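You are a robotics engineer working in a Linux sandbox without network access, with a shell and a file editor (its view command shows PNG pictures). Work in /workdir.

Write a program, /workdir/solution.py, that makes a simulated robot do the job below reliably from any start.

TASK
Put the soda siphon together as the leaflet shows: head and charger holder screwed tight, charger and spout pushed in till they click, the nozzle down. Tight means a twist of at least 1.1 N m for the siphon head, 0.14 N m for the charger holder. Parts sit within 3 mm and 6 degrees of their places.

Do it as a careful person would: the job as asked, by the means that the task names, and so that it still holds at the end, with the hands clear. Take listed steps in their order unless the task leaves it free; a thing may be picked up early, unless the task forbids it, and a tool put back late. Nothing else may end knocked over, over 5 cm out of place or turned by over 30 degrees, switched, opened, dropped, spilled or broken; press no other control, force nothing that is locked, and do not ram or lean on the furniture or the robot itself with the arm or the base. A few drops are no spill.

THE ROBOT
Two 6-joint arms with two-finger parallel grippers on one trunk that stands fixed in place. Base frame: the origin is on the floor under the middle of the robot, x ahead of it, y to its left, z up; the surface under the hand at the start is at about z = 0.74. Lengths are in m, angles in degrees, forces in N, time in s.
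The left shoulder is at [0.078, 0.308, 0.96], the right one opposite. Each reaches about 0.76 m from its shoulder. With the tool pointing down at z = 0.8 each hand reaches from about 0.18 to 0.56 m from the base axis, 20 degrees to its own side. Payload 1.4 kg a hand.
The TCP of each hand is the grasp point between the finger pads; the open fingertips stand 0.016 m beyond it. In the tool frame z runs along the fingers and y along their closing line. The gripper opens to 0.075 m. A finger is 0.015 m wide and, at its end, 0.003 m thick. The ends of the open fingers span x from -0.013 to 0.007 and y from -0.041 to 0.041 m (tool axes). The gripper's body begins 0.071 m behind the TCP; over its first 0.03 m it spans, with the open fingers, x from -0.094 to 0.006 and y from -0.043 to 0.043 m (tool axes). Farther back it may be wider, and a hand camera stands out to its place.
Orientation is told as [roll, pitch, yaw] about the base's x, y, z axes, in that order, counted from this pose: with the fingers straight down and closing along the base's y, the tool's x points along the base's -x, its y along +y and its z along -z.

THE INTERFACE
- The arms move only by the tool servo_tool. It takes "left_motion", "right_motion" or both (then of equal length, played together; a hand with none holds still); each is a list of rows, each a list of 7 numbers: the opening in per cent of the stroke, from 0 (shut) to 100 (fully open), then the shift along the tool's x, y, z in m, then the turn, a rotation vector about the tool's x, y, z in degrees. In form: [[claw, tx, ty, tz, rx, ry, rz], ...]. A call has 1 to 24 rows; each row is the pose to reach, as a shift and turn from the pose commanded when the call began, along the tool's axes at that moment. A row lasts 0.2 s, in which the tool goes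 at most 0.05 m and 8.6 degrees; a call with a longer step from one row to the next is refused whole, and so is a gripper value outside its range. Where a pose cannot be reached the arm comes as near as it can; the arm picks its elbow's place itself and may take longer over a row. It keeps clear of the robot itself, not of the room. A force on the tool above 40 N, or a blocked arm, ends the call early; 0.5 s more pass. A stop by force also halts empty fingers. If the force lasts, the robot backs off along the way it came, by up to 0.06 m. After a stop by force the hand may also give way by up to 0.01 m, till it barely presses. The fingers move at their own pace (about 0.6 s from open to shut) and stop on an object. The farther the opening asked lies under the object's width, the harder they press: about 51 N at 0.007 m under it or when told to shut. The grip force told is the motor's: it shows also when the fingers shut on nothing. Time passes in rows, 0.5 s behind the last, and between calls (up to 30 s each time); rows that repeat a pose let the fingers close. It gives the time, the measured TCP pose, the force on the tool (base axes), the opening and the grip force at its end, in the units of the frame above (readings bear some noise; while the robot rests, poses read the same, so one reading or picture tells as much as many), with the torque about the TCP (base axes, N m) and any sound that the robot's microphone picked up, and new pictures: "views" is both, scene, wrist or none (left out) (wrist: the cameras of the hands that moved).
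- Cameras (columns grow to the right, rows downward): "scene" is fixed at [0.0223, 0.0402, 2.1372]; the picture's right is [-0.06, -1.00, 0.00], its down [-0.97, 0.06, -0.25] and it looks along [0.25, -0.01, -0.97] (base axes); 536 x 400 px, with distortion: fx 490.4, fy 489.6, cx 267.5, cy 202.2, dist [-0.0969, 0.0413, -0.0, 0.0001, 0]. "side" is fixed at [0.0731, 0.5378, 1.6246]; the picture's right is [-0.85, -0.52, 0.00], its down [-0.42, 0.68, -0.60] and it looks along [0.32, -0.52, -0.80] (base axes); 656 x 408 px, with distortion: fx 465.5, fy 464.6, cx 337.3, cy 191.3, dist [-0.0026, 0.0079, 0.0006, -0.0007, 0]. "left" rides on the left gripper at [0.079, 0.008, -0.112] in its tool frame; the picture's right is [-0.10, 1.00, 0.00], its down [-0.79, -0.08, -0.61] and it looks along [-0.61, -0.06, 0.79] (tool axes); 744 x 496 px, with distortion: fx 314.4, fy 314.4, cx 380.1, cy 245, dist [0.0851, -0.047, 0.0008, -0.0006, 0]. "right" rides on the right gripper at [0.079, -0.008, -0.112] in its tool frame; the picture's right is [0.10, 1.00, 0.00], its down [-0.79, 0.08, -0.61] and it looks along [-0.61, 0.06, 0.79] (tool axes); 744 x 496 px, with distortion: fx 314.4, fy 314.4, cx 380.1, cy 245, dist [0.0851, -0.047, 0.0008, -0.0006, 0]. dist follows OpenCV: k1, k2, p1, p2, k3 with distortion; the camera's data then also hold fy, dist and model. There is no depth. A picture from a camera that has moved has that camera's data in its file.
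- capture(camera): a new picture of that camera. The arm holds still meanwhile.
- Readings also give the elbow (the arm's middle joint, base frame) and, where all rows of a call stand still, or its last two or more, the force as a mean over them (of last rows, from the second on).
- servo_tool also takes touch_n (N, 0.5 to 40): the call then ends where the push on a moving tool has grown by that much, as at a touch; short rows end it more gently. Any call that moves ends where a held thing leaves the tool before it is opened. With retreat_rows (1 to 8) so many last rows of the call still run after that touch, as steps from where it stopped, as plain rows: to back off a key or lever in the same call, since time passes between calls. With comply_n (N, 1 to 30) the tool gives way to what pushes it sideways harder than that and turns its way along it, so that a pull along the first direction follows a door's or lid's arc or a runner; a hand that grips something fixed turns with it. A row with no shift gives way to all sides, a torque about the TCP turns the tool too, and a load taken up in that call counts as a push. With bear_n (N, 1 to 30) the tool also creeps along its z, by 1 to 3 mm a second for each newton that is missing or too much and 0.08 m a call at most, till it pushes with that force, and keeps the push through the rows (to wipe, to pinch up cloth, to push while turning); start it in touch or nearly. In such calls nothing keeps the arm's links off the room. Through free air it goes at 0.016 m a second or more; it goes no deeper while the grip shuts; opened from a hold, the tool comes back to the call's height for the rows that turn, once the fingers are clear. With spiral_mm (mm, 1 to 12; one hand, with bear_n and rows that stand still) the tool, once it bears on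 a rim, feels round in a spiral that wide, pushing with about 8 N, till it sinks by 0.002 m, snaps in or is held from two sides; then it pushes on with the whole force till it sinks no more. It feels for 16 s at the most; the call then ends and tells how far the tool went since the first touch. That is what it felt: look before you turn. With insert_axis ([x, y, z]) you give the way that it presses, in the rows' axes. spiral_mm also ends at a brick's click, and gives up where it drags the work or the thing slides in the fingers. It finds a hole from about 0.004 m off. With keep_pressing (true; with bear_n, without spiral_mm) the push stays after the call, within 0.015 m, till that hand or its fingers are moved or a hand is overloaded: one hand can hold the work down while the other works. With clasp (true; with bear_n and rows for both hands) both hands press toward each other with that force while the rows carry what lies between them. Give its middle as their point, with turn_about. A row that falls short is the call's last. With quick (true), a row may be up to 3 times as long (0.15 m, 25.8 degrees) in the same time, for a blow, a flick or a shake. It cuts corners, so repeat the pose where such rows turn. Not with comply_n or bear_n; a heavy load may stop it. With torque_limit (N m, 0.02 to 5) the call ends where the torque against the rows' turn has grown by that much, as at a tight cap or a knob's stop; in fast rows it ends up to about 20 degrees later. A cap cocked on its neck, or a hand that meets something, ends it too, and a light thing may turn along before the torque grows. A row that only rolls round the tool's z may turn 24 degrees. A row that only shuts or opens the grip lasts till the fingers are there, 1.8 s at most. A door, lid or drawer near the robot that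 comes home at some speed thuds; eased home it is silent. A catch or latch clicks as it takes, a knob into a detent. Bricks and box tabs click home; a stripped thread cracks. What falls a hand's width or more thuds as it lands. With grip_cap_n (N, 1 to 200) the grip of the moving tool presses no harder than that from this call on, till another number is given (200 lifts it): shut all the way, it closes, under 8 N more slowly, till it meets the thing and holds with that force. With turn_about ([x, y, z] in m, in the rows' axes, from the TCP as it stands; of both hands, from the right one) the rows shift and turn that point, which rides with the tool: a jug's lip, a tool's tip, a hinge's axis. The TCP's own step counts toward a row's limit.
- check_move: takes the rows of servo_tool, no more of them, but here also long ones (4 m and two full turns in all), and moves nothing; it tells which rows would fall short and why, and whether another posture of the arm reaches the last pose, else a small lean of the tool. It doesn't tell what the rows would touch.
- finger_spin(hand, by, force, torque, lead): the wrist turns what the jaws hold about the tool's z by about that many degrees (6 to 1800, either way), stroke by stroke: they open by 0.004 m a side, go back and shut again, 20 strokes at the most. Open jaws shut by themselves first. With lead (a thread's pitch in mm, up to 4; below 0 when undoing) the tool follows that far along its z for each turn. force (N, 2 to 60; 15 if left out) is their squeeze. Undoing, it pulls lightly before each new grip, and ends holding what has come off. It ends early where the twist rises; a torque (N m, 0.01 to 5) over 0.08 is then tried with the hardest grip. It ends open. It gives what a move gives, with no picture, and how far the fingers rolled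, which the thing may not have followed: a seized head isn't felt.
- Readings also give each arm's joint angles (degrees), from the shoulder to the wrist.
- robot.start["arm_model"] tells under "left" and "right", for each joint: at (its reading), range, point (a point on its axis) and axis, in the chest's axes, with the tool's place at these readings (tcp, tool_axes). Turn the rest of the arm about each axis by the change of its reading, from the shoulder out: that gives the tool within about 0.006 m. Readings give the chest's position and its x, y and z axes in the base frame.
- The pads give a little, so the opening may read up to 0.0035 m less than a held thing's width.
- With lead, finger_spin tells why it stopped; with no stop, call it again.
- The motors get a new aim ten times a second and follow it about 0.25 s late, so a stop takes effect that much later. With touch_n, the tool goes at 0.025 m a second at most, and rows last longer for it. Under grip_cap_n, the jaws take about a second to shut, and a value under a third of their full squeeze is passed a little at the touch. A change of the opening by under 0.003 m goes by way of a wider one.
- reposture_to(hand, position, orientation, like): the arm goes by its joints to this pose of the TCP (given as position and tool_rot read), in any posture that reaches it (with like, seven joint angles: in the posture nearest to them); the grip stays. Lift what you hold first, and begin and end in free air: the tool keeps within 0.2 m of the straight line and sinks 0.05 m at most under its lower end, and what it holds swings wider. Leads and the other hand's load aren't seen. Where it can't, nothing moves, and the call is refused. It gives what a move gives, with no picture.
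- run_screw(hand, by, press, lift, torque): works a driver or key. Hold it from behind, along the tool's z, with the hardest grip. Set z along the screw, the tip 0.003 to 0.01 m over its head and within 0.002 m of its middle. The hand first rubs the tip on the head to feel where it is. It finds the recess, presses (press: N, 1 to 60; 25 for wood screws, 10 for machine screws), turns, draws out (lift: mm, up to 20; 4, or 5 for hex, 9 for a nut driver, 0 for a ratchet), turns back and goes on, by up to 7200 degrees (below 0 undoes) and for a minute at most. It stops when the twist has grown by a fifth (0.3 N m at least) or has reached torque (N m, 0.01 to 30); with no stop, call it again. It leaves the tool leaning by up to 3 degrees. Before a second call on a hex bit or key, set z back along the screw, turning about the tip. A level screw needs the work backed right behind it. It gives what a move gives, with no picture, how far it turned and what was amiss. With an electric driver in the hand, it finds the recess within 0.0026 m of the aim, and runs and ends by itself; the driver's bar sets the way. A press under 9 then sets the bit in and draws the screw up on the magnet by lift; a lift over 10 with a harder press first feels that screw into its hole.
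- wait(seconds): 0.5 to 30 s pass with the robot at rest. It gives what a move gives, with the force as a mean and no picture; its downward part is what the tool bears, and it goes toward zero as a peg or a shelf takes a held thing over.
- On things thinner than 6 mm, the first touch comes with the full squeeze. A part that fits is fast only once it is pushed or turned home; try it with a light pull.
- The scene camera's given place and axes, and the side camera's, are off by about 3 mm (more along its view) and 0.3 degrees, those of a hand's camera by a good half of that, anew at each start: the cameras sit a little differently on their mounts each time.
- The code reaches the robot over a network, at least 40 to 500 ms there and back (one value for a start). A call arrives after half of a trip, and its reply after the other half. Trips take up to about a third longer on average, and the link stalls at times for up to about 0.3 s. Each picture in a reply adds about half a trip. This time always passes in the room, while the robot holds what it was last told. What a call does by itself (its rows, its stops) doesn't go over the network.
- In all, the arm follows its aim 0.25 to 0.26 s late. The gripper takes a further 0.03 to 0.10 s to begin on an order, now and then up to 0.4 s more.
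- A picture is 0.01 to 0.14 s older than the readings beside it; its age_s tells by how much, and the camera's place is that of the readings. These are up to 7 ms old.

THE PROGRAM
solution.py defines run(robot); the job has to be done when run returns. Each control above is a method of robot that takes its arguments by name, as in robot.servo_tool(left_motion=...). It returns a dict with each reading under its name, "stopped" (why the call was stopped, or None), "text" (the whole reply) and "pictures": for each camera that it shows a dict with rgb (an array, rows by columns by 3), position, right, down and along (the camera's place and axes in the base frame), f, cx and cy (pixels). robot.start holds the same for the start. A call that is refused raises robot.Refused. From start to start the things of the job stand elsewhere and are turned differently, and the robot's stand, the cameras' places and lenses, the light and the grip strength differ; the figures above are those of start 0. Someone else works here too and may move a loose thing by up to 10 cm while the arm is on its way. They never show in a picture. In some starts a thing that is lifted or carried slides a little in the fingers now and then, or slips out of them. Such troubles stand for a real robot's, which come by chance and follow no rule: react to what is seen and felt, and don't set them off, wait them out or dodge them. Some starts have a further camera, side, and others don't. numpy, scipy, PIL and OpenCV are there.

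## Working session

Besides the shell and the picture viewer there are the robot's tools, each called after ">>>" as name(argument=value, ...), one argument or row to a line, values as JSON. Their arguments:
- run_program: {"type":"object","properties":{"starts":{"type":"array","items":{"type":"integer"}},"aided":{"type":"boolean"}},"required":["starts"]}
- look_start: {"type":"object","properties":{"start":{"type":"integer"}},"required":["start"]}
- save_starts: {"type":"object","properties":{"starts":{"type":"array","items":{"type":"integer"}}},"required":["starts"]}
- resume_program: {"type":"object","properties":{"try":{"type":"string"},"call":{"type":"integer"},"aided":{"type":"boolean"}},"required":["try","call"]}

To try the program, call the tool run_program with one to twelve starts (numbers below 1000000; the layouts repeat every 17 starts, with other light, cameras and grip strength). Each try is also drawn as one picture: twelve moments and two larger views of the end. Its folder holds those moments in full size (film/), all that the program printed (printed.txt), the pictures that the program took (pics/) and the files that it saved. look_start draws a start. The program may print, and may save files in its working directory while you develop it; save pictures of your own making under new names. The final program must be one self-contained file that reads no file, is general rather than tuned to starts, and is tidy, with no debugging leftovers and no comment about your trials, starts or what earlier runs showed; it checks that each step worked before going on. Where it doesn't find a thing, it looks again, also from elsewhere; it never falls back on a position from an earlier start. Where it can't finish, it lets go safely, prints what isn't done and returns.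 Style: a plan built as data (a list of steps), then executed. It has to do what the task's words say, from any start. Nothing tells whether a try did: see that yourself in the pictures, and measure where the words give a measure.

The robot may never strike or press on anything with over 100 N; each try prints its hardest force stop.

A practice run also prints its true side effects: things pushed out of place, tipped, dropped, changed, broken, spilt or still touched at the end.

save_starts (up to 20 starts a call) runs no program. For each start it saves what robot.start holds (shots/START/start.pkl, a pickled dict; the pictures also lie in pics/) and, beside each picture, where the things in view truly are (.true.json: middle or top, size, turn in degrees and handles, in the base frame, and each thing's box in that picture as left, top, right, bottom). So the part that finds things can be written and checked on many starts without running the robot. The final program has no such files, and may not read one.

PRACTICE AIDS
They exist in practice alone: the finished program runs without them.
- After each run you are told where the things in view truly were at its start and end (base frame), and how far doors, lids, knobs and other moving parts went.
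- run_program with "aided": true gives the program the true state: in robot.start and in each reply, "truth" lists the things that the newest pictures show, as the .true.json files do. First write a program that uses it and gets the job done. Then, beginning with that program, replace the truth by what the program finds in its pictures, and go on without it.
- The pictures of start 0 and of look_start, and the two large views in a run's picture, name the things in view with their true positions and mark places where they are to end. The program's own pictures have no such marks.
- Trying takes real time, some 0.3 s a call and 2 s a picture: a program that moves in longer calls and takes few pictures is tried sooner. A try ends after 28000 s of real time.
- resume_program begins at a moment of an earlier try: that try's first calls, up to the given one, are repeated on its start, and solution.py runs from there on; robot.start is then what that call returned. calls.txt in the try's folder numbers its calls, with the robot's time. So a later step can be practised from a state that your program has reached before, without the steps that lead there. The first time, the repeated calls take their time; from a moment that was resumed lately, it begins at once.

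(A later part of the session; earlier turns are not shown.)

View /workdir/v/scenes0.png

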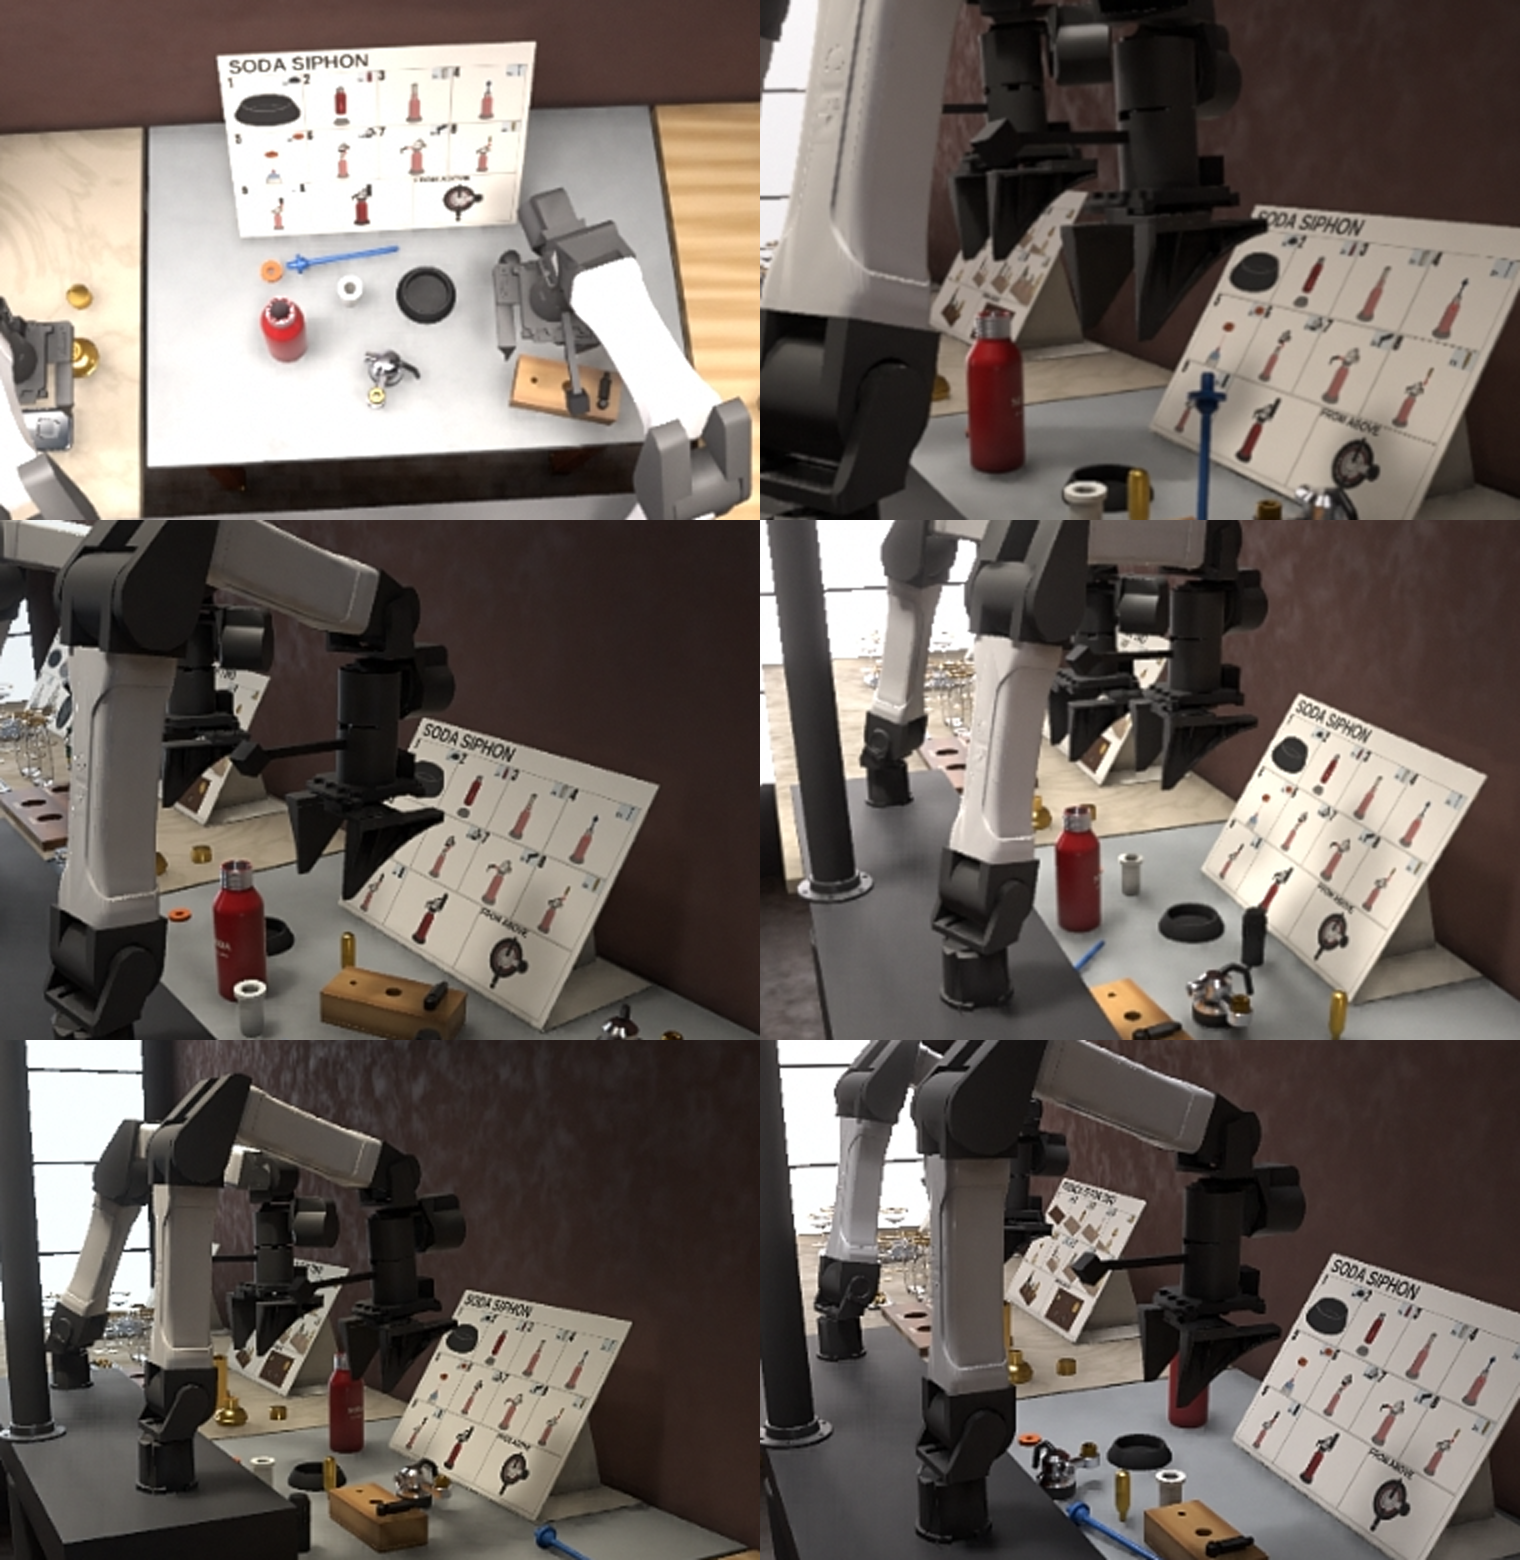

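View /workdir/v/scenes6.png

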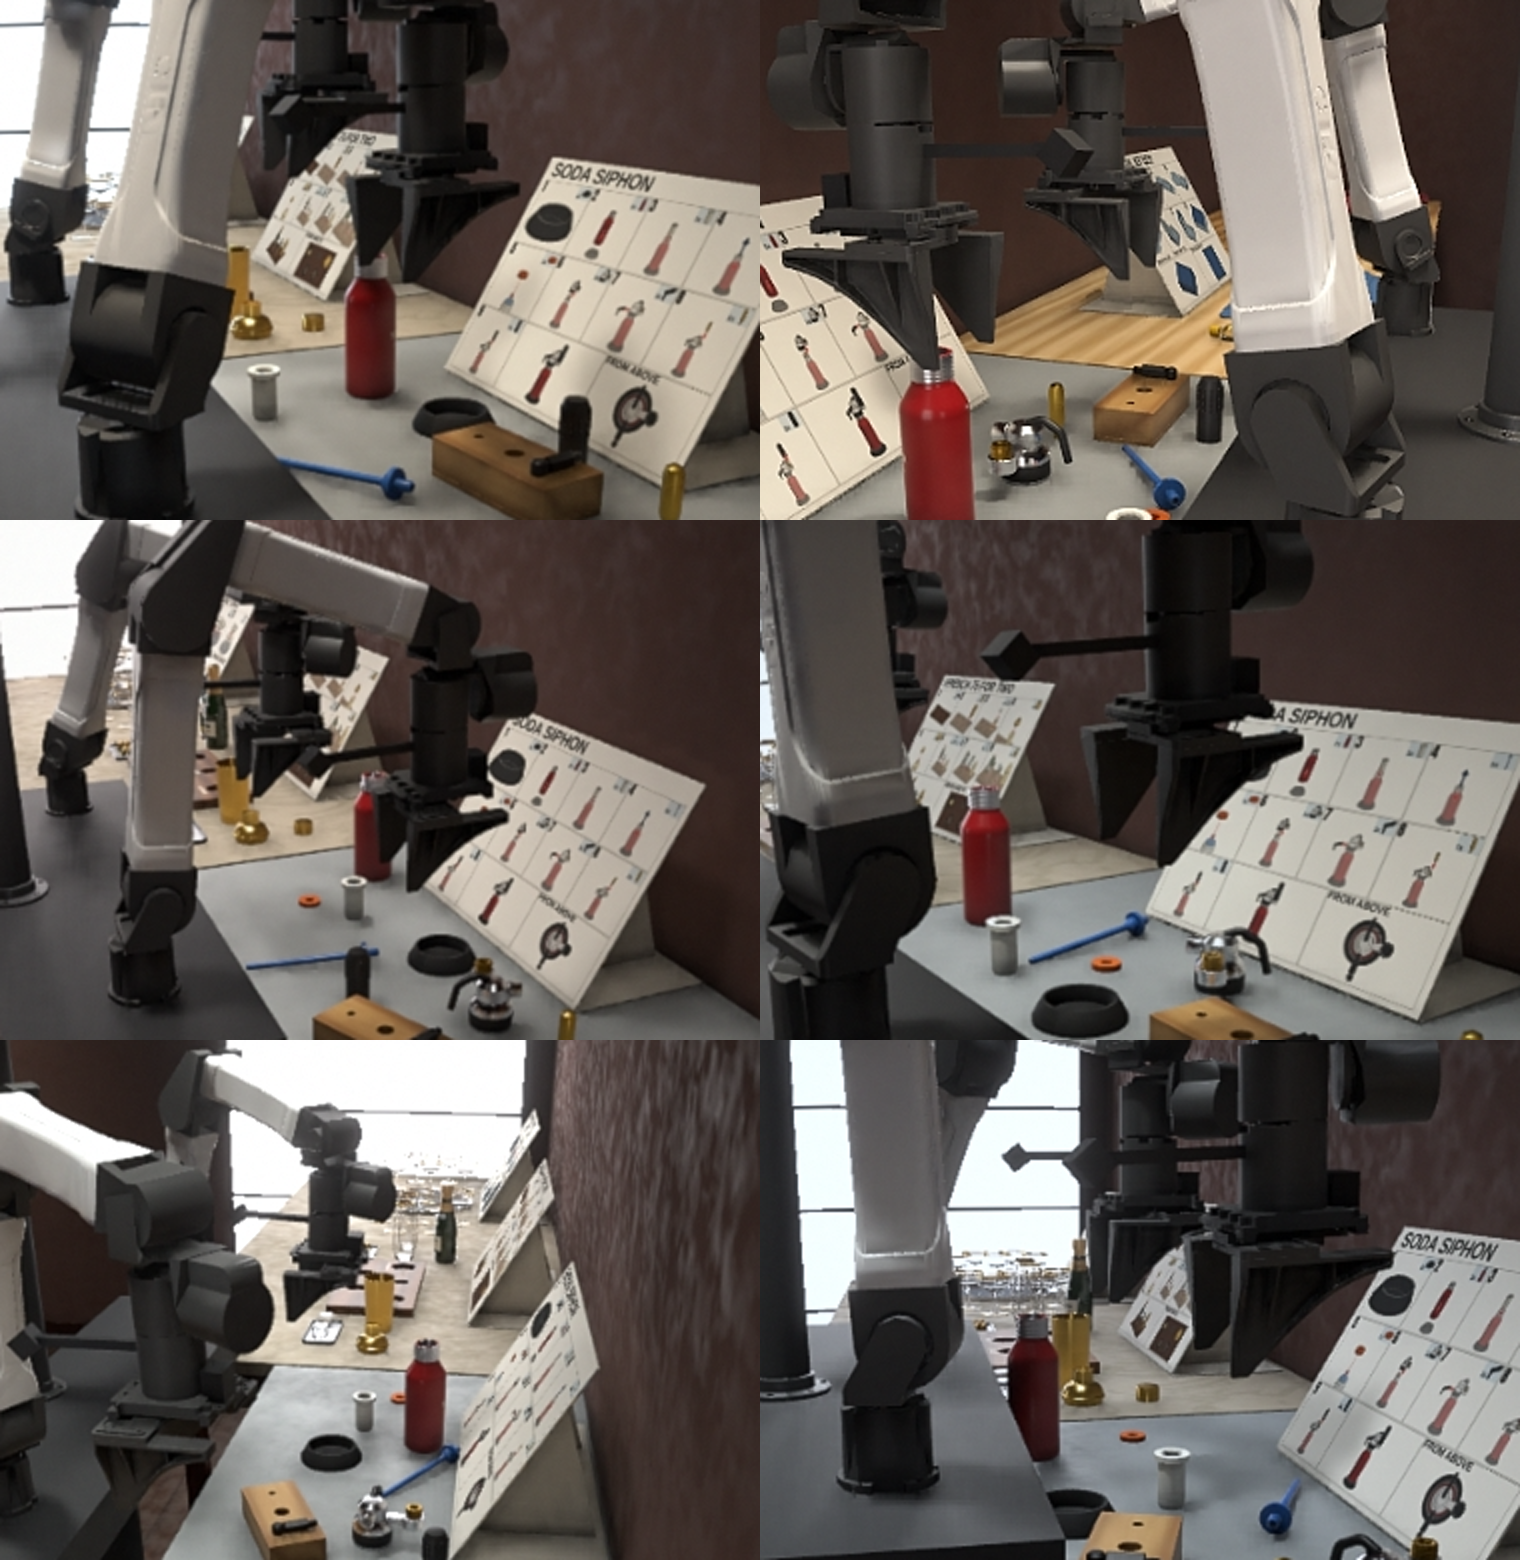

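View /workdir/v/scenes12.png

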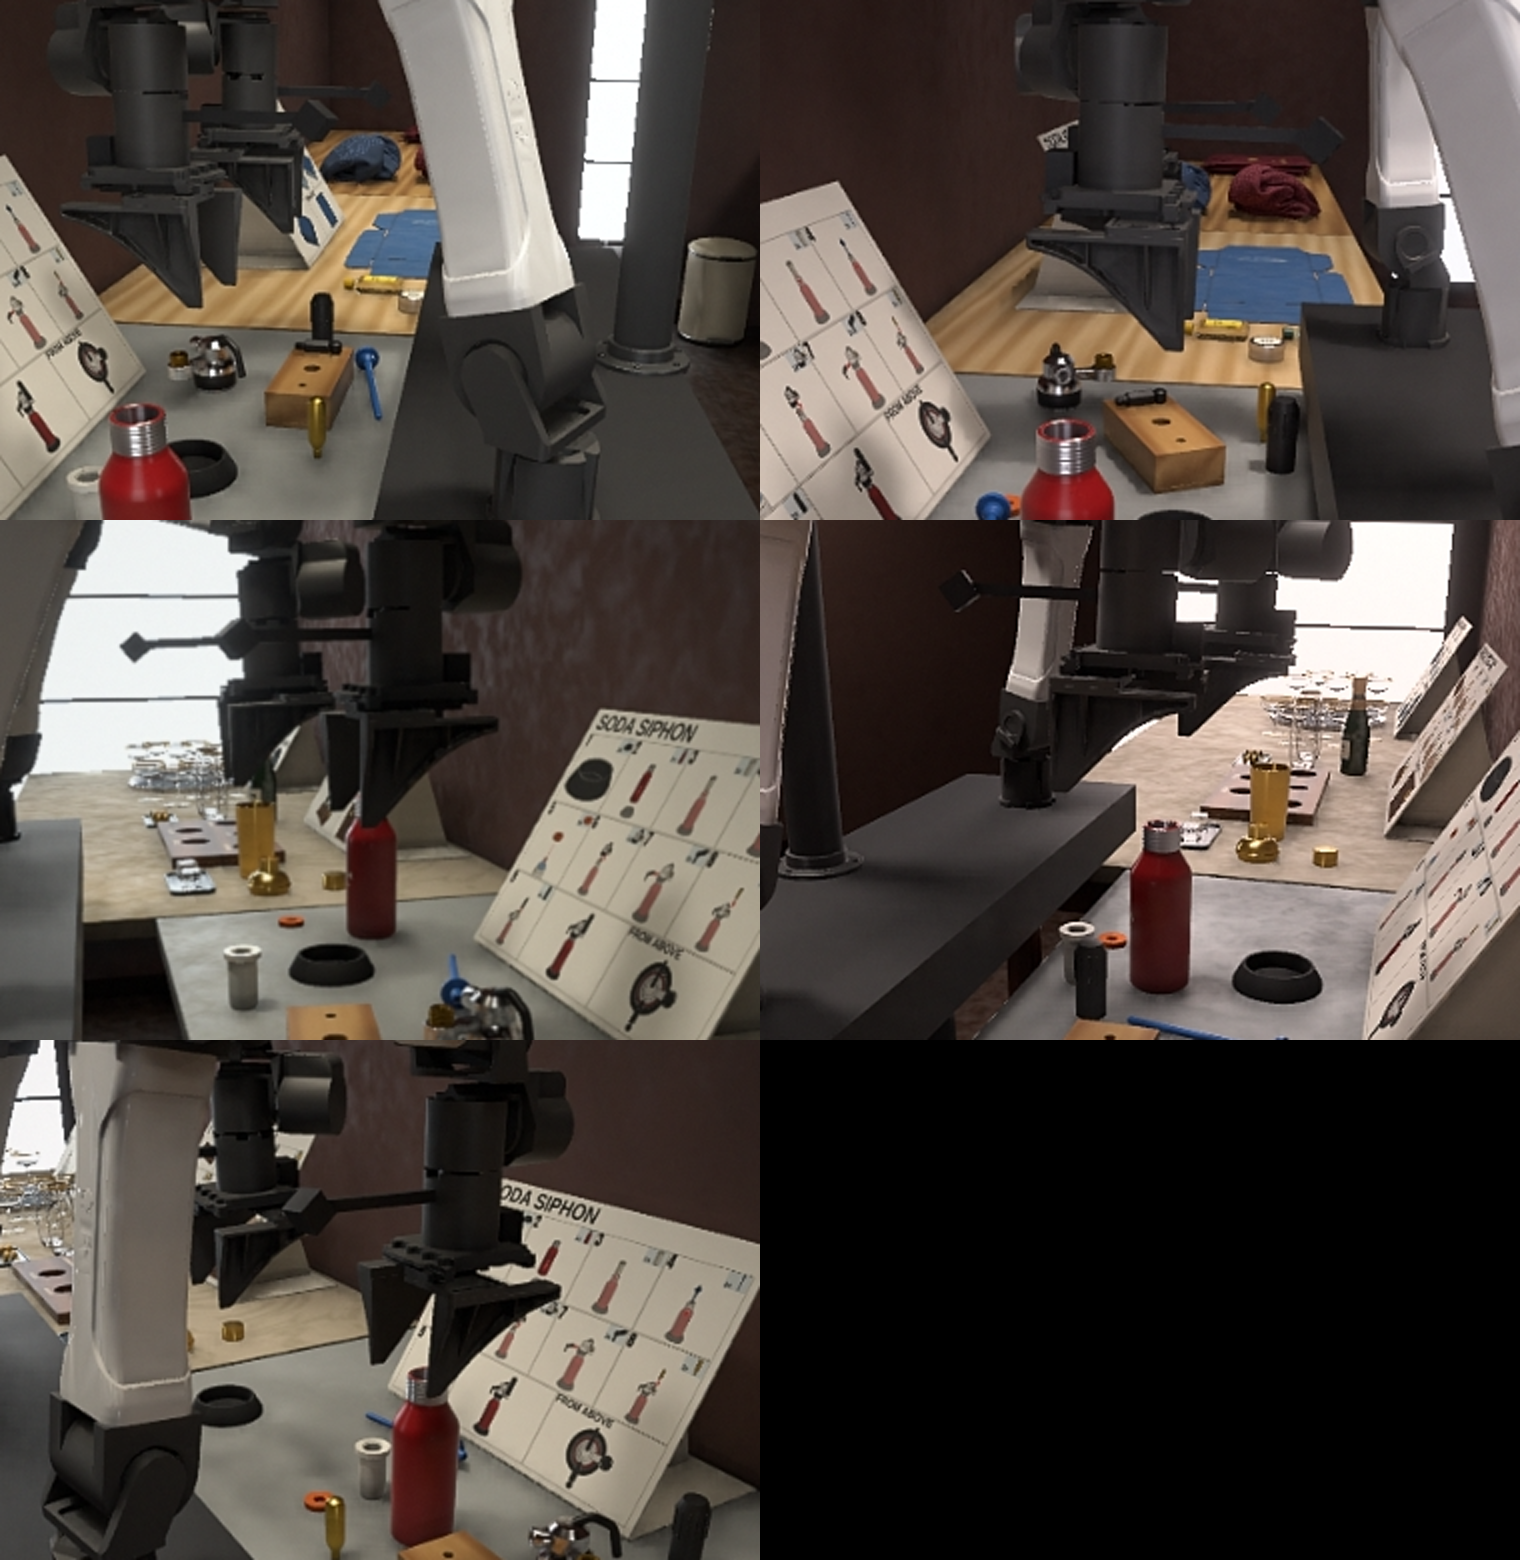

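```bash
cd /workdir; cat > truth.py <<'E'
import json,glob,pickle,numpy as np
def truth(s):
    out={}
    for f in glob.glob(f'shots/{s}/pics/*.true.json'):
        for t in json.load(open(f))['things']:
            out.setdefault(t['name'],t)
    return out
if __name__=='__main__':
  import sys
  for s in range(17):
    d=pickle.load(open(f'shots/{s}/start.pkl','rb'))
    t=truth(s)
    print('==',s,'L',d['left_position'],'R',d['right_position'],'chest',d['chest position'],'scene',d['pictures']['scene']['position'],d['pictures']['scene']['f'],'side' in d['pictures'], d['pictures']['right']['f'],d['pictures']['right']['rgb'].shape)
    for n in ['siphon foot','siphon bottle','neck sleeve','riser tube','head gasket','siphon head','siphon spout','soda charger','charger holder','drying block']:
        if n in t: print('   ',n.ljust(15),t[n]['centre'],t[n]['yaw'],t[n]['tilt'],t[n]['size'],t[n]['foot_top_z'])
E
python3 truth.py
```

```text
== 0 L [0.2892, 0.4231, 0.9549] R [0.3351, -0.2063, 0.9567] chest [-0.0001, -0.0, 0.9599] scene [0.0223 0.0402 2.1372] 490.4 True 314.4 (496, 744, 3)
    siphon foot     [0.489, -0.088, 0.751] 30.0 0 [0.09, 0.09, 0.022] [0.74, 0.762]
    siphon bottle   [0.423, 0.121, 0.822] 33.0 0 [0.06, 0.06, 0.165] [0.74, 0.905]
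    neck sleeve     [0.487, 0.026, 0.768] -180.0 0 [0.035, 0.035, 0.056] [0.74, 0.796]
    riser tube      [0.552, 0.033, 0.75] -172.0 86 [0.03, 0.03, 0.171] [0.729, 0.771]
    head gasket     [0.537, 0.142, 0.743] 130.0 0 [0.032, 0.03, 0.007] [0.74, 0.747]
    siphon head     [0.352, -0.027, 0.774] 160.0 0 [0.091, 0.076, 0.069] [0.74, 0.809]
    siphon spout    [0.319, -0.327, 0.778] -104.0 90 [0.017, 0.034, 0.055] [0.76, 0.795]
    soda charger    [0.485, -0.351, 0.772] 150.0 0 [0.018, 0.018, 0.065] [0.74, 0.805]
    charger holder  [0.517, -0.209, 0.777] -31.0 0 [0.03, 0.03, 0.074] [0.74, 0.814]
    drying block    [0.329, -0.278, 0.76] -104.0 0 [0.15, 0.07, 0.04] [0.74, 0.78]
== 1 L [0.3057, 0.1256, 0.987] R [0.3083, -0.127, 0.958] chest [0.0, -0.0003, 0.96] scene [-0.014  -0.7393  1.0716] 490.4 True 314.4 (496, 744, 3)
    siphon foot     [0.402, 0.065, 0.751] -123.0 0 [0.09, 0.09, 0.022] [0.74, 0.762]
    siphon bottle   [0.341, 0.203, 0.822] 44.0 0 [0.06, 0.06, 0.165] [0.74, 0.905]
    neck sleeve     [0.324, -0.047, 0.768] 25.0 0 [0.035, 0.035, 0.056] [0.74, 0.796]
    riser tube      [0.366, -0.161, 0.827] 62.0 21 [0.03, 0.03, 0.171] [0.741, 0.913]
    head gasket     [0.364, 0.323, 0.743] 93.0 0 [0.032, 0.03, 0.007] [0.74, 0.747]
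    siphon head     [0.469, -0.163, 0.774] 173.0 0 [0.091, 0.076, 0.069] [0.74, 0.809]
    siphon spout    [0.353, -0.231, 0.778] -92.0 90 [0.017, 0.034, 0.055] [0.76, 0.795]
    soda charger    [0.375, -0.046, 0.772] -41.0 0 [0.018, 0.018, 0.065] [0.74, 0.805]
    charger holder  [0.489, -0.279, 0.777] -12.0 0 [0.03, 0.03, 0.074] [0.74, 0.814]
    drying block    [0.353, -0.181, 0.76] -92.0 0 [0.15, 0.07, 0.04] [0.74, 0.78]
== 2 L [0.269, 0.0474, 0.9802] R [0.3167, -0.2348, 0.9564] chest [0.0001, -0.0002, 0.9601] scene [-0.0973 -0.8866  1.2664] 433.9 True 314.4 (496, 744, 3)
    siphon foot     [0.394, 0.05, 0.751] 170.0 0 [0.09, 0.09, 0.022] [0.74, 0.762]
    siphon bottle   [0.31, -0.058, 0.822] -79.0 0 [0.06, 0.06, 0.165] [0.74, 0.905]
    neck sleeve     [0.278, -0.142, 0.768] 81.0 0 [0.035, 0.035, 0.056] [0.74, 0.796]
    riser tube      [0.257, -0.264, 0.75] -25.0 86 [0.03, 0.03, 0.171] [0.729, 0.771]
    head gasket     [0.334, 0.186, 0.743] 144.0 0 [0.032, 0.03, 0.007] [0.74, 0.747]
    siphon head     [0.577, -0.432, 0.774] -59.0 0 [0.091, 0.076, 0.069] [0.74, 0.809]
    siphon spout    [0.447, -0.257, 0.778] -60.0 90 [0.017, 0.034, 0.055] [0.76, 0.795]
    soda charger    [0.433, -0.103, 0.772] -167.0 0 [0.018, 0.018, 0.065] [0.74, 0.805]
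    charger holder  [0.365, -0.344, 0.777] -28.0 0 [0.03, 0.03, 0.074] [0.74, 0.814]
    drying block    [0.42, -0.215, 0.76] -60.0 0 [0.15, 0.07, 0.04] [0.74, 0.78]
== 3 L [0.2649, 0.0699, 0.9895] R [0.2995, -0.1445, 1.0144] chest [-0.0002, -0.0, 0.9597] scene [-0.0878 -1.1153  1.3388] 490.4 True 314.4 (496, 744, 3)
    siphon foot     [0.407, -0.029, 0.751] 5.0 0 [0.09, 0.09, 0.022] [0.74, 0.762]
    siphon bottle   [0.268, 0.033, 0.822] 55.0 0 [0.06, 0.06, 0.165] [0.74, 0.905]
    neck sleeve     [0.371, 0.107, 0.768] 118.0 0 [0.035, 0.035, 0.056] [0.74, 0.796]
    riser tube      [0.223, -0.098, 0.75] -41.0 86 [0.03, 0.03, 0.171] [0.729, 0.771]
    head gasket     [0.342, 0.198, 0.743] 116.0 0 [0.032, 0.03, 0.007] [0.74, 0.747]
    siphon head     [0.353, -0.268, 0.774] -84.0 0 [0.091, 0.076, 0.069] [0.74, 0.809]
    siphon spout    [0.238, -0.321, 0.778] -83.0 90 [0.017, 0.034, 0.055] [0.76, 0.795]
    soda charger    [0.441, -0.341, 0.772] 72.0 0 [0.018, 0.018, 0.065] [0.74, 0.805]
    charger holder  [0.441, -0.143, 0.777] -25.0 0 [0.03, 0.03, 0.074] [0.74, 0.814]
    drying block    [0.23, -0.272, 0.76] -83.0 0 [0.15, 0.07, 0.04] [0.74, 0.78]
== 4 L [0.2726, 0.0057, 0.9593] R [0.3286, -0.2762, 0.9573] chest [-0.0, -0.0002, 0.96] scene [-0.2067 -1.3354  1.1986] 490.4 True 314.4 (496, 744, 3)
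    siphon foot     [0.364, -0.025, 0.751] -167.0 0 [0.09, 0.09, 0.022] [0.74, 0.762]
    siphon bottle   [0.482, 0.119, 0.822] 11.0 0 [0.06, 0.06, 0.165] [0.74, 0.905]
    neck sleeve     [0.265, -0.057, 0.768] 164.0 0 [0.035, 0.035, 0.056] [0.74, 0.796]
    riser tube      [0.513, -0.473, 0.75] -177.0 86 [0.03, 0.03, 0.171] [0.729, 0.772]
    head gasket     [0.276, 0.126, 0.743] -23.0 0 [0.032, 0.03, 0.007] [0.74, 0.747]
    siphon head     [0.46, -0.204, 0.774] -73.0 0 [0.091, 0.076, 0.069] [0.74, 0.809]
    siphon spout    [0.351, -0.302, 0.778] -90.0 90 [0.017, 0.034, 0.055] [0.76, 0.795]
    soda charger    [0.347, -0.11, 0.772] 10.0 0 [0.018, 0.018, 0.065] [0.74, 0.805]
    charger holder  [0.232, -0.269, 0.777] -88.0 0 [0.03, 0.03, 0.074] [0.74, 0.814]
    drying block    [0.349, -0.252, 0.76] -90.0 0 [0.15, 0.07, 0.04] [0.74, 0.78]
== 5 L [0.3005, 0.3961, 0.9557] R [0.2951, -0.2623, 0.9563] chest [0.0001, 0.0, 0.96] scene [-0.1335 -1.0921  1.2636] 490.4 True 314.4 (496, 744, 3)
    siphon foot     [0.409, 0.031, 0.751] -72.0 0 [0.09, 0.09, 0.022] [0.74, 0.762]
    siphon bottle   [0.534, 0.123, 0.822] 100.0 0 [0.06, 0.06, 0.165] [0.74, 0.905]
    neck sleeve     [0.36, -0.153, 0.768] -111.0 0 [0.035, 0.035, 0.056] [0.74, 0.796]
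    riser tube      [0.274, -0.19, 0.75] -162.0 86 [0.03, 0.03, 0.171] [0.726, 0.774]
    head gasket     [0.29, 0.146, 0.743] -115.0 0 [0.032, 0.03, 0.007] [0.74, 0.747]
    siphon head     [0.277, -0.017, 0.774] 13.0 0 [0.091, 0.076, 0.069] [0.74, 0.809]
    siphon spout    [0.342, -0.32, 0.778] -90.0 90 [0.017, 0.034, 0.055] [0.76, 0.795]
    soda charger    [0.306, -0.136, 0.772] 157.0 0 [0.018, 0.018, 0.065] [0.74, 0.805]
    charger holder  [0.258, -0.379, 0.777] 77.0 0 [0.03, 0.03, 0.074] [0.74, 0.814]
    drying block    [0.34, -0.27, 0.76] -90.0 0 [0.15, 0.07, 0.04] [0.74, 0.78]
== 6 L [0.3018, 0.1395, 1.0212] R [0.3186, -0.0961, 0.9568] chest [-0.0001, 0.0001, 0.9599] scene [-0.024  -0.8446  1.1084] 490.4 True 314.4 (496, 744, 3)
    siphon foot     [0.455, 0.031, 0.751] 145.0 0 [0.09, 0.09, 0.022] [0.74, 0.762]
    siphon bottle   [0.417, 0.171, 0.822] 57.0 0 [0.06, 0.06, 0.165] [0.74, 0.905]
    neck sleeve     [0.276, 0.137, 0.768] -176.0 0 [0.035, 0.035, 0.056] [0.74, 0.796]
    riser tube      [0.282, -0.057, 0.75] 32.0 86 [0.03, 0.03, 0.171] [0.729, 0.771]
    head gasket     [0.476, 0.332, 0.743] -158.0 0 [0.032, 0.03, 0.007] [0.74, 0.747]
    siphon head     [0.345, -0.35, 0.774] -166.0 0 [0.091, 0.076, 0.069] [0.74, 0.809]
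    siphon spout    [0.432, -0.193, 0.778] -80.0 90 [0.017, 0.034, 0.055] [0.76, 0.795]
    soda charger    [0.494, -0.269, 0.772] 72.0 0 [0.018, 0.018, 0.065] [0.74, 0.805]
    charger holder  [0.504, -0.117, 0.777] 13.0 0 [0.03, 0.03, 0.074] [0.74, 0.814]
    drying block    [0.421, -0.145, 0.76] -80.0 0 [0.15, 0.07, 0.04] [0.74, 0.78]
== 7 L [0.3317, 0.217, 0.9563] R [0.313, -0.1079, 0.9572] chest [-0.0001, 0.0001, 0.9599] scene [0.0219 0.762  1.1168] 462.2 True 314.4 (496, 744, 3)
    siphon foot     [0.49, 0.238, 0.751] 0.0 0 [0.09, 0.09, 0.022] [0.74, 0.762]
    siphon bottle   [0.423, 0.108, 0.822] 120.0 0 [0.06, 0.06, 0.165] [0.74, 0.905]
    neck sleeve     [0.236, 0.137, 0.768] -34.0 0 [0.035, 0.035, 0.056] [0.74, 0.796]
    riser tube      [0.283, -0.057, 0.75] -145.0 86 [0.03, 0.03, 0.171] [0.729, 0.771]
    head gasket     [0.25, 0.032, 0.743] -14.0 0 [0.032, 0.03, 0.007] [0.74, 0.747]
    siphon head     [0.39, -0.007, 0.774] 91.0 0 [0.091, 0.076, 0.069] [0.74, 0.809]
    siphon spout    [0.342, -0.27, 0.778] -90.0 90 [0.017, 0.034, 0.055] [0.76, 0.795]
    soda charger    [0.416, -0.138, 0.772] -41.0 0 [0.018, 0.018, 0.065] [0.74, 0.805]
    charger holder  [0.254, -0.191, 0.777] -71.0 0 [0.03, 0.03, 0.074] [0.74, 0.814]
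    drying block    [0.34, -0.22, 0.76] -90.0 0 [0.15, 0.07, 0.04] [0.74, 0.78]
== 8 L [0.2686, 0.0321, 0.9596] R [0.3272, -0.309, 0.9562] chest [0.0, 0.0001, 0.9601] scene [-0.0647 -1.1572  1.3297] 490.4 True 314.4 (496, 744, 3)
    siphon foot     [0.465, -0.149, 0.751] -87.0 0 [0.09, 0.09, 0.022] [0.74, 0.762]
    siphon bottle   [0.495, 0.149, 0.822] 68.0 0 [0.06, 0.06, 0.165] [0.74, 0.905]
    neck sleeve     [0.409, 0.018, 0.768] -153.0 0 [0.035, 0.035, 0.056] [0.74, 0.796]
    riser tube      [0.304, -0.101, 0.75] 74.0 86 [0.03, 0.03, 0.171] [0.729, 0.771]
    head gasket     [0.367, 0.087, 0.743] 47.0 0 [0.032, 0.03, 0.007] [0.74, 0.747]
    siphon head     [0.44, -0.288, 0.774] 72.0 0 [0.091, 0.076, 0.069] [0.74, 0.809]
    siphon spout    [0.325, -0.382, 0.778] -65.0 90 [0.017, 0.034, 0.055] [0.76, 0.795]
    soda charger    [0.48, -0.413, 0.772] -57.0 0 [0.018, 0.018, 0.065] [0.74, 0.805]
    charger holder  [0.322, -0.212, 0.777] 28.0 0 [0.03, 0.03, 0.074] [0.74, 0.814]
    drying block    [0.302, -0.337, 0.76] -65.0 0 [0.15, 0.07, 0.04] [0.74, 0.78]
== 9 L [0.3058, 0.3789, 0.9553] R [0.2852, -0.2723, 0.9557] chest [-0.0, -0.0001, 0.9598] scene [-0.086  -0.7816  1.086 ] 477.3 True 314.4 (496, 744, 3)
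    siphon foot     [0.353, -0.092, 0.751] -178.0 0 [0.09, 0.09, 0.022] [0.74, 0.762]
    siphon bottle   [0.427, 0.233, 0.822] 85.0 0 [0.06, 0.06, 0.165] [0.74, 0.905]
    neck sleeve     [0.356, 0.059, 0.768] 2.0 0 [0.035, 0.035, 0.056] [0.74, 0.796]
    riser tube      [0.474, 0.074, 0.75] 96.0 86 [0.03, 0.03, 0.171] [0.729, 0.771]
    head gasket     [0.452, 0.011, 0.743] -97.0 0 [0.032, 0.03, 0.007] [0.74, 0.747]
    siphon head     [0.501, -0.13, 0.774] -139.0 0 [0.091, 0.076, 0.069] [0.74, 0.809]
    siphon spout    [0.392, -0.32, 0.778] -90.0 90 [0.017, 0.034, 0.055] [0.76, 0.795]
    soda charger    [0.494, -0.406, 0.772] 161.0 0 [0.018, 0.018, 0.065] [0.74, 0.805]
    charger holder  [0.327, -0.415, 0.777] 116.0 0 [0.03, 0.03, 0.074] [0.74, 0.814]
    drying block    [0.39, -0.27, 0.76] -90.0 0 [0.15, 0.07, 0.04] [0.74, 0.78]
== 10 L [0.302, 0.1399, 0.957] R [0.2781, -0.4405, 0.9902] chest [0.0001, -0.0001, 0.96] scene [ 0.5745 -1.1641  1.3979] 490.4 True 314.4 (496, 744, 3)
    siphon foot     [0.361, 0.085, 0.751] 22.0 0 [0.09, 0.09, 0.022] [0.74, 0.762]
    siphon bottle   [0.492, 0.141, 0.822] 92.0 0 [0.06, 0.06, 0.165] [0.74, 0.905]
    neck sleeve     [0.396, 0.19, 0.768] -155.0 0 [0.035, 0.035, 0.056] [0.74, 0.796]
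    riser tube      [0.495, 0.04, 0.75] -43.0 86 [0.03, 0.03, 0.171] [0.723, 0.777]
    head gasket     [0.44, 0.304, 0.743] 43.0 0 [0.032, 0.03, 0.007] [0.74, 0.747]
    siphon head     [0.47, -0.118, 0.774] -6.0 0 [0.091, 0.076, 0.069] [0.74, 0.809]
    siphon spout    [0.362, -0.187, 0.778] -63.0 90 [0.017, 0.034, 0.055] [0.76, 0.795]
    soda charger    [0.443, -0.287, 0.772] -155.0 0 [0.018, 0.018, 0.065] [0.74, 0.805]
    charger holder  [0.531, -0.214, 0.777] 125.0 0 [0.03, 0.03, 0.074] [0.74, 0.814]
    drying block    [0.337, -0.143, 0.76] -63.0 0 [0.15, 0.07, 0.04] [0.74, 0.78]
== 11 L [0.2727, -0.0074, 0.9593] R [0.2823, -0.345, 0.9564] chest [-0.0002, -0.0001, 0.9599] scene [ 0.0815 -0.9604  1.067 ] 486.7 True 314.4 (496, 744, 3)
    siphon foot     [0.22, -0.098, 0.751] 108.0 0 [0.09, 0.09, 0.022] [0.74, 0.762]
    siphon bottle   [0.213, 0.127, 0.822] 163.0 0 [0.06, 0.06, 0.165] [0.74, 0.905]
    neck sleeve     [0.325, -0.073, 0.768] 138.0 0 [0.035, 0.035, 0.056] [0.74, 0.796]
    riser tube      [0.433, -0.106, 0.75] -30.0 86 [0.03, 0.03, 0.171] [0.729, 0.771]
    head gasket     [0.342, 0.176, 0.743] -55.0 0 [0.032, 0.03, 0.007] [0.74, 0.747]
    siphon head     [0.418, -0.339, 0.774] 25.0 0 [0.091, 0.076, 0.069] [0.74, 0.809]
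    siphon spout    [0.224, -0.312, 0.778] -110.0 90 [0.017, 0.034, 0.055] [0.76, 0.795]
    soda charger    [0.327, -0.368, 0.772] 6.0 0 [0.018, 0.018, 0.065] [0.74, 0.805]
    charger holder  [0.263, -0.464, 0.777] -57.0 0 [0.03, 0.03, 0.074] [0.74, 0.814]
    drying block    [0.24, -0.264, 0.76] -110.0 0 [0.15, 0.07, 0.04] [0.74, 0.78]
== 12 L [0.3105, 0.1244, 0.9579] R [0.304, -0.1391, 0.9568] chest [0.0002, -0.0001, 0.96] scene [0.1084 0.7937 1.1508] 450.0 True 314.4 (496, 744, 3)
    siphon foot     [0.367, 0.061, 0.751] 56.0 0 [0.09, 0.09, 0.022] [0.74, 0.762]
    siphon bottle   [0.322, 0.281, 0.822] 61.0 0 [0.06, 0.06, 0.165] [0.74, 0.905]
    neck sleeve     [0.415, 0.174, 0.768] 78.0 0 [0.035, 0.035, 0.056] [0.74, 0.796]
    riser tube      [0.22, -0.171, 0.75] 12.0 86 [0.03, 0.03, 0.171] [0.729, 0.771]
    head gasket     [0.206, 0.267, 0.743] 169.0 0 [0.032, 0.03, 0.007] [0.74, 0.747]
    siphon head     [0.405, -0.139, 0.774] 59.0 0 [0.091, 0.076, 0.069] [0.74, 0.809]
    siphon spout    [0.284, -0.182, 0.778] -92.0 90 [0.017, 0.034, 0.055] [0.76, 0.795]
    soda charger    [0.253, 0.006, 0.772] -38.0 0 [0.018, 0.018, 0.065] [0.74, 0.805]
    charger holder  [0.301, -0.309, 0.777] 121.0 0 [0.03, 0.03, 0.074] [0.74, 0.814]
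    drying block    [0.283, -0.132, 0.76] -92.0 0 [0.15, 0.07, 0.04] [0.74, 0.78]
== 13 L [0.2721, 0.0025, 0.9587] R [0.2986, -0.2563, 0.9562] chest [-0.0002, -0.0001, 0.9599] scene [0.2246 0.6515 1.1338] 490.4 True 314.4 (496, 744, 3)
    siphon foot     [0.273, -0.053, 0.751] -178.0 0 [0.09, 0.09, 0.022] [0.74, 0.762]
    siphon bottle   [0.332, 0.1, 0.822] -17.0 0 [0.06, 0.06, 0.165] [0.74, 0.905]
    neck sleeve     [0.254, 0.093, 0.768] 16.0 0 [0.035, 0.035, 0.056] [0.74, 0.796]
    riser tube      [0.422, -0.013, 0.75] 7.0 86 [0.03, 0.03, 0.171] [0.729, 0.771]
    head gasket     [0.427, -0.11, 0.743] 165.0 0 [0.032, 0.03, 0.007] [0.74, 0.747]
    siphon head     [0.417, -0.4, 0.774] -160.0 0 [0.091, 0.076, 0.069] [0.74, 0.809]
    siphon spout    [0.327, -0.285, 0.778] -63.0 90 [0.017, 0.034, 0.055] [0.76, 0.795]
    soda charger    [0.2, -0.3, 0.772] -37.0 0 [0.018, 0.018, 0.065] [0.74, 0.805]
    charger holder  [0.185, -0.235, 0.777] -86.0 0 [0.03, 0.03, 0.074] [0.74, 0.814]
    drying block    [0.302, -0.241, 0.76] -63.0 0 [0.15, 0.07, 0.04] [0.74, 0.78]
== 14 L [0.3228, 0.076, 0.9587] R [0.3757, -0.1815, 0.957] chest [-0.0001, 0.0002, 0.9602] scene [ 0.1856 -0.8979  1.0628] 490.4 True 314.4 (496, 744, 3)
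    siphon foot     [0.413, 0.052, 0.751] -97.0 0 [0.09, 0.09, 0.022] [0.74, 0.762]
    siphon bottle   [0.494, 0.183, 0.822] -94.0 0 [0.06, 0.06, 0.165] [0.74, 0.905]
    neck sleeve     [0.309, -0.025, 0.768] -124.0 0 [0.035, 0.035, 0.056] [0.74, 0.796]
    riser tube      [0.522, -0.021, 0.75] -19.0 86 [0.03, 0.03, 0.171] [0.729, 0.771]
    head gasket     [0.41, 0.251, 0.743] -179.0 0 [0.032, 0.03, 0.007] [0.74, 0.747]
    siphon head     [0.471, -0.222, 0.774] -165.0 0 [0.091, 0.076, 0.069] [0.74, 0.809]
    siphon spout    [0.343, -0.271, 0.778] -100.0 90 [0.017, 0.034, 0.055] [0.76, 0.795]
    soda charger    [0.456, -0.413, 0.772] -63.0 0 [0.018, 0.018, 0.065] [0.74, 0.805]
    charger holder  [0.387, -0.339, 0.777] 84.0 0 [0.03, 0.03, 0.074] [0.74, 0.814]
    drying block    [0.349, -0.221, 0.76] -100.0 0 [0.15, 0.07, 0.04] [0.74, 0.78]
== 15 L [0.2926, 0.1591, 0.9966] R [0.2532, -0.0964, 1.0023] chest [-0.0002, -0.0, 0.96] scene [ 0.4887 -0.7957  1.1522] 490.4 True 314.4 (496, 744, 3)
    siphon foot     [0.397, 0.108, 0.751] 67.0 0 [0.09, 0.09, 0.022] [0.74, 0.762]
    siphon bottle   [0.283, 0.077, 0.822] -76.0 0 [0.06, 0.06, 0.165] [0.74, 0.905]
    neck sleeve     [0.202, 0.062, 0.768] -29.0 0 [0.035, 0.035, 0.056] [0.74, 0.796]
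    riser tube      [0.358, -0.043, 0.75] 71.0 86 [0.03, 0.03, 0.171] [0.729, 0.771]
    head gasket     [0.208, 0.166, 0.743] 58.0 0 [0.032, 0.03, 0.007] [0.74, 0.747]
    siphon head     [0.439, -0.217, 0.774] 170.0 0 [0.091, 0.076, 0.069] [0.74, 0.809]
    siphon spout    [0.292, -0.22, 0.778] -90.0 90 [0.017, 0.034, 0.055] [0.76, 0.795]
    soda charger    [0.253, -0.28, 0.772] 77.0 0 [0.018, 0.018, 0.065] [0.74, 0.805]
    charger holder  [0.238, -0.006, 0.777] 72.0 0 [0.03, 0.03, 0.074] [0.74, 0.814]
    drying block    [0.29, -0.17, 0.76] -90.0 0 [0.15, 0.07, 0.04] [0.74, 0.78]
== 16 L [0.2709, 0.0337, 0.9591] R [0.3157, -0.2365, 0.9567] chest [0.0001, 0.0, 0.9601] scene [-0.0491 -0.7667  1.207 ] 457.1 True 314.4 (496, 744, 3)
    siphon foot     [0.343, 0.187, 0.751] 98.0 0 [0.09, 0.09, 0.022] [0.74, 0.762]
    siphon bottle   [0.389, -0.168, 0.822] 79.0 0 [0.06, 0.06, 0.165] [0.74, 0.905]
    neck sleeve     [0.39, -0.078, 0.768] 82.0 0 [0.035, 0.035, 0.056] [0.74, 0.796]
    riser tube      [0.494, 0.001, 0.75] 6.0 86 [0.03, 0.03, 0.171] [0.729, 0.771]
    head gasket     [0.334, -0.069, 0.743] -165.0 0 [0.032, 0.03, 0.007] [0.74, 0.747]
    siphon head     [0.458, -0.316, 0.774] -115.0 0 [0.091, 0.076, 0.069] [0.74, 0.809]
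    siphon spout    [0.355, -0.356, 0.778] -90.0 90 [0.017, 0.034, 0.055] [0.76, 0.795]
    soda charger    [0.298, -0.162, 0.772] 167.0 0 [0.018, 0.018, 0.065] [0.74, 0.805]
    charger holder  [0.561, -0.336, 0.777] 120.0 0 [0.03, 0.03, 0.074] [0.74, 0.814]
    drying block    [0.353, -0.306, 0.76] -90.0 0 [0.15, 0.07, 0.04] [0.74, 0.78]
```

```bash
cd /workdir; cat > explib.py <<'E'
import numpy as np, cv2, pickle, time, os
from scipy.spatial.transform import Rotation as Rot
R0=np.diag([-1.,1,-1])
def rpy(r,p,y): return Rot.from_euler('xyz',[r,p,y],degrees=True).as_matrix()@R0
def to_rpy(R): return Rot.from_matrix(R@R0).as_euler('xyz',degrees=True)
class Bot:
    def __init__(s,robot):
        s.r=robot; s.last=robot.start; s.claw={'left':100.,'right':100.}; s.log=[]
    def pose(s,h): return np.array(s.last[h+'_position']), rpy(*s.last[h+'_tool_rot'])
    def call(s,name,tag='',**kw):
        out=getattr(s.r,name)(**kw)
        if 'left_position' in out: s.last=out
        s.log.append((name,tag,kw,out)); return out
    def rel(s,h,dp,dr=(0,0,0),claw=None,step=0.035,rstep=7.,hold=0,tag='',**kw):
        """shift/turn in tool axes"""
        if claw is not None: s.claw[h]=claw
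        dp=np.array(dp,float); dr=np.array(dr,float)
        n=max(1,int(np.ceil(max(np.linalg.norm(dp)/step,np.linalg.norm(dr)/rstep))))
        if n+hold>24:
            s.rel(h,dp/2,dr/2,step=step,rstep=rstep)
            return s.rel(h,Rot.from_rotvec(dr/2,degrees=True).inv().apply(dp/2),dr/2,step=step,rstep=rstep,hold=hold,tag=tag,**kw)
        rows=[[s.claw[h]]+list(dp*i/n)+list(dr*i/n) for i in range(1,n+1)]
        rows+=[rows[-1]]*hold
        return s.call('servo_tool',tag,**{h+'_motion':[[float(x) for x in r] for r in rows]},**kw)
    def go(s,h,p,R=None,**kw):
        p0,Rc=s.pose(h)
        if R is None: R=Rc
        return s.rel(h,Rc.T@(np.array(p)-p0),Rot.from_matrix(Rc.T@R).as_rotvec(degrees=True),**kw)
    def show(s,h,t=''):
        l=s.last; print(t,'t',l['clock'],l[h+'_position'],l[h+'_tool_rot'],'F',l[h+'_force'],'T',l[h+'_ft_torque'],'w',l[h+'_width'],l[h+'_grip_force'],'q',l[h+'_joint angles'],l['stopped'])
    def save(s,name='log.pkl'):
        pickle.dump((dict(s.r.start),s.log),open(name,'wb'))
E
cat > main_a.py <<'E'
def run(robot):
    b=Bot(robot)
    print(os.getcwd(),os.listdir('.'))
    t=time.time()
    h='right'
    b.go(h,[0.42,-0.12,1.0],rpy(0,-30,0),views='both'); b.show(h)
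    print(b.last['text']); print(b.last.keys())
    for (x,z,pitch) in [(0.60,0.97,-50),(0.57,0.90,-50)]:
        for y in [-0.12,-0.02,0.08]:
            b.go(h,[x,y,z],rpy(0,pitch,10),views='wrist'); b.show(h)
    print(time.time()-t)
    b.save()
E
cat explib.py main_a.py > solution.py; python3 - <<'E'
import pickle,numpy as np,cv2
d=pickle.load(open('/workdir/shots/0/start.pkl','rb'))
def ray(c,u,v):
    K=np.array([[c['f'],0,c['cx']],[0,c['fy'],c['cy']],[0,0,1]])
    x,y=cv2.undistortPoints(np.array([[[u,v]]],float),K,c['dist'])[0,0]
    r=c['right']*x+c['down']*y+c['along']; return c['position'],r/np.linalg.norm(r)
def tri(a,b):
    A=sum(np.eye(3)-np.outer(r,r) for p,r in (a,b)); B=sum((np.eye(3)-np.outer(r,r))@p for p,r in (a,b)); return np.linalg.solve(A,B)
s,si=d['pictures']['scene'],d['pictures']['side']
print(tri(ray(s,199,48),ray(si,133,117)),tri(ray(s,358,41),ray(si,267,10)),tri(ray(s,210,138),ray(si,217,219)))
E
```

```text
[0.75942753 0.18105199 0.9906012 ] [ 0.75104119 -0.24297389  1.0003372 ] [0.60085422 0.18347476 0.7572461 ]
```

```bash
cd /workdir; sed -i 's/\[(0.60,0.97,-50),(0.57,0.90,-50)\]/[(0.68,0.96,-55),(0.63,0.88,-50),(0.59,0.82,-35)]/; s/\[-0.12,-0.02,0.08\]/([-0.14,-0.02,0.08] if z!=0.88 else [0.08,-0.02,-0.14])[:2 if z<0.85 else 3]/' main_a.py; cat explib.py main_a.py > solution.py
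```

```text
(no output)
```

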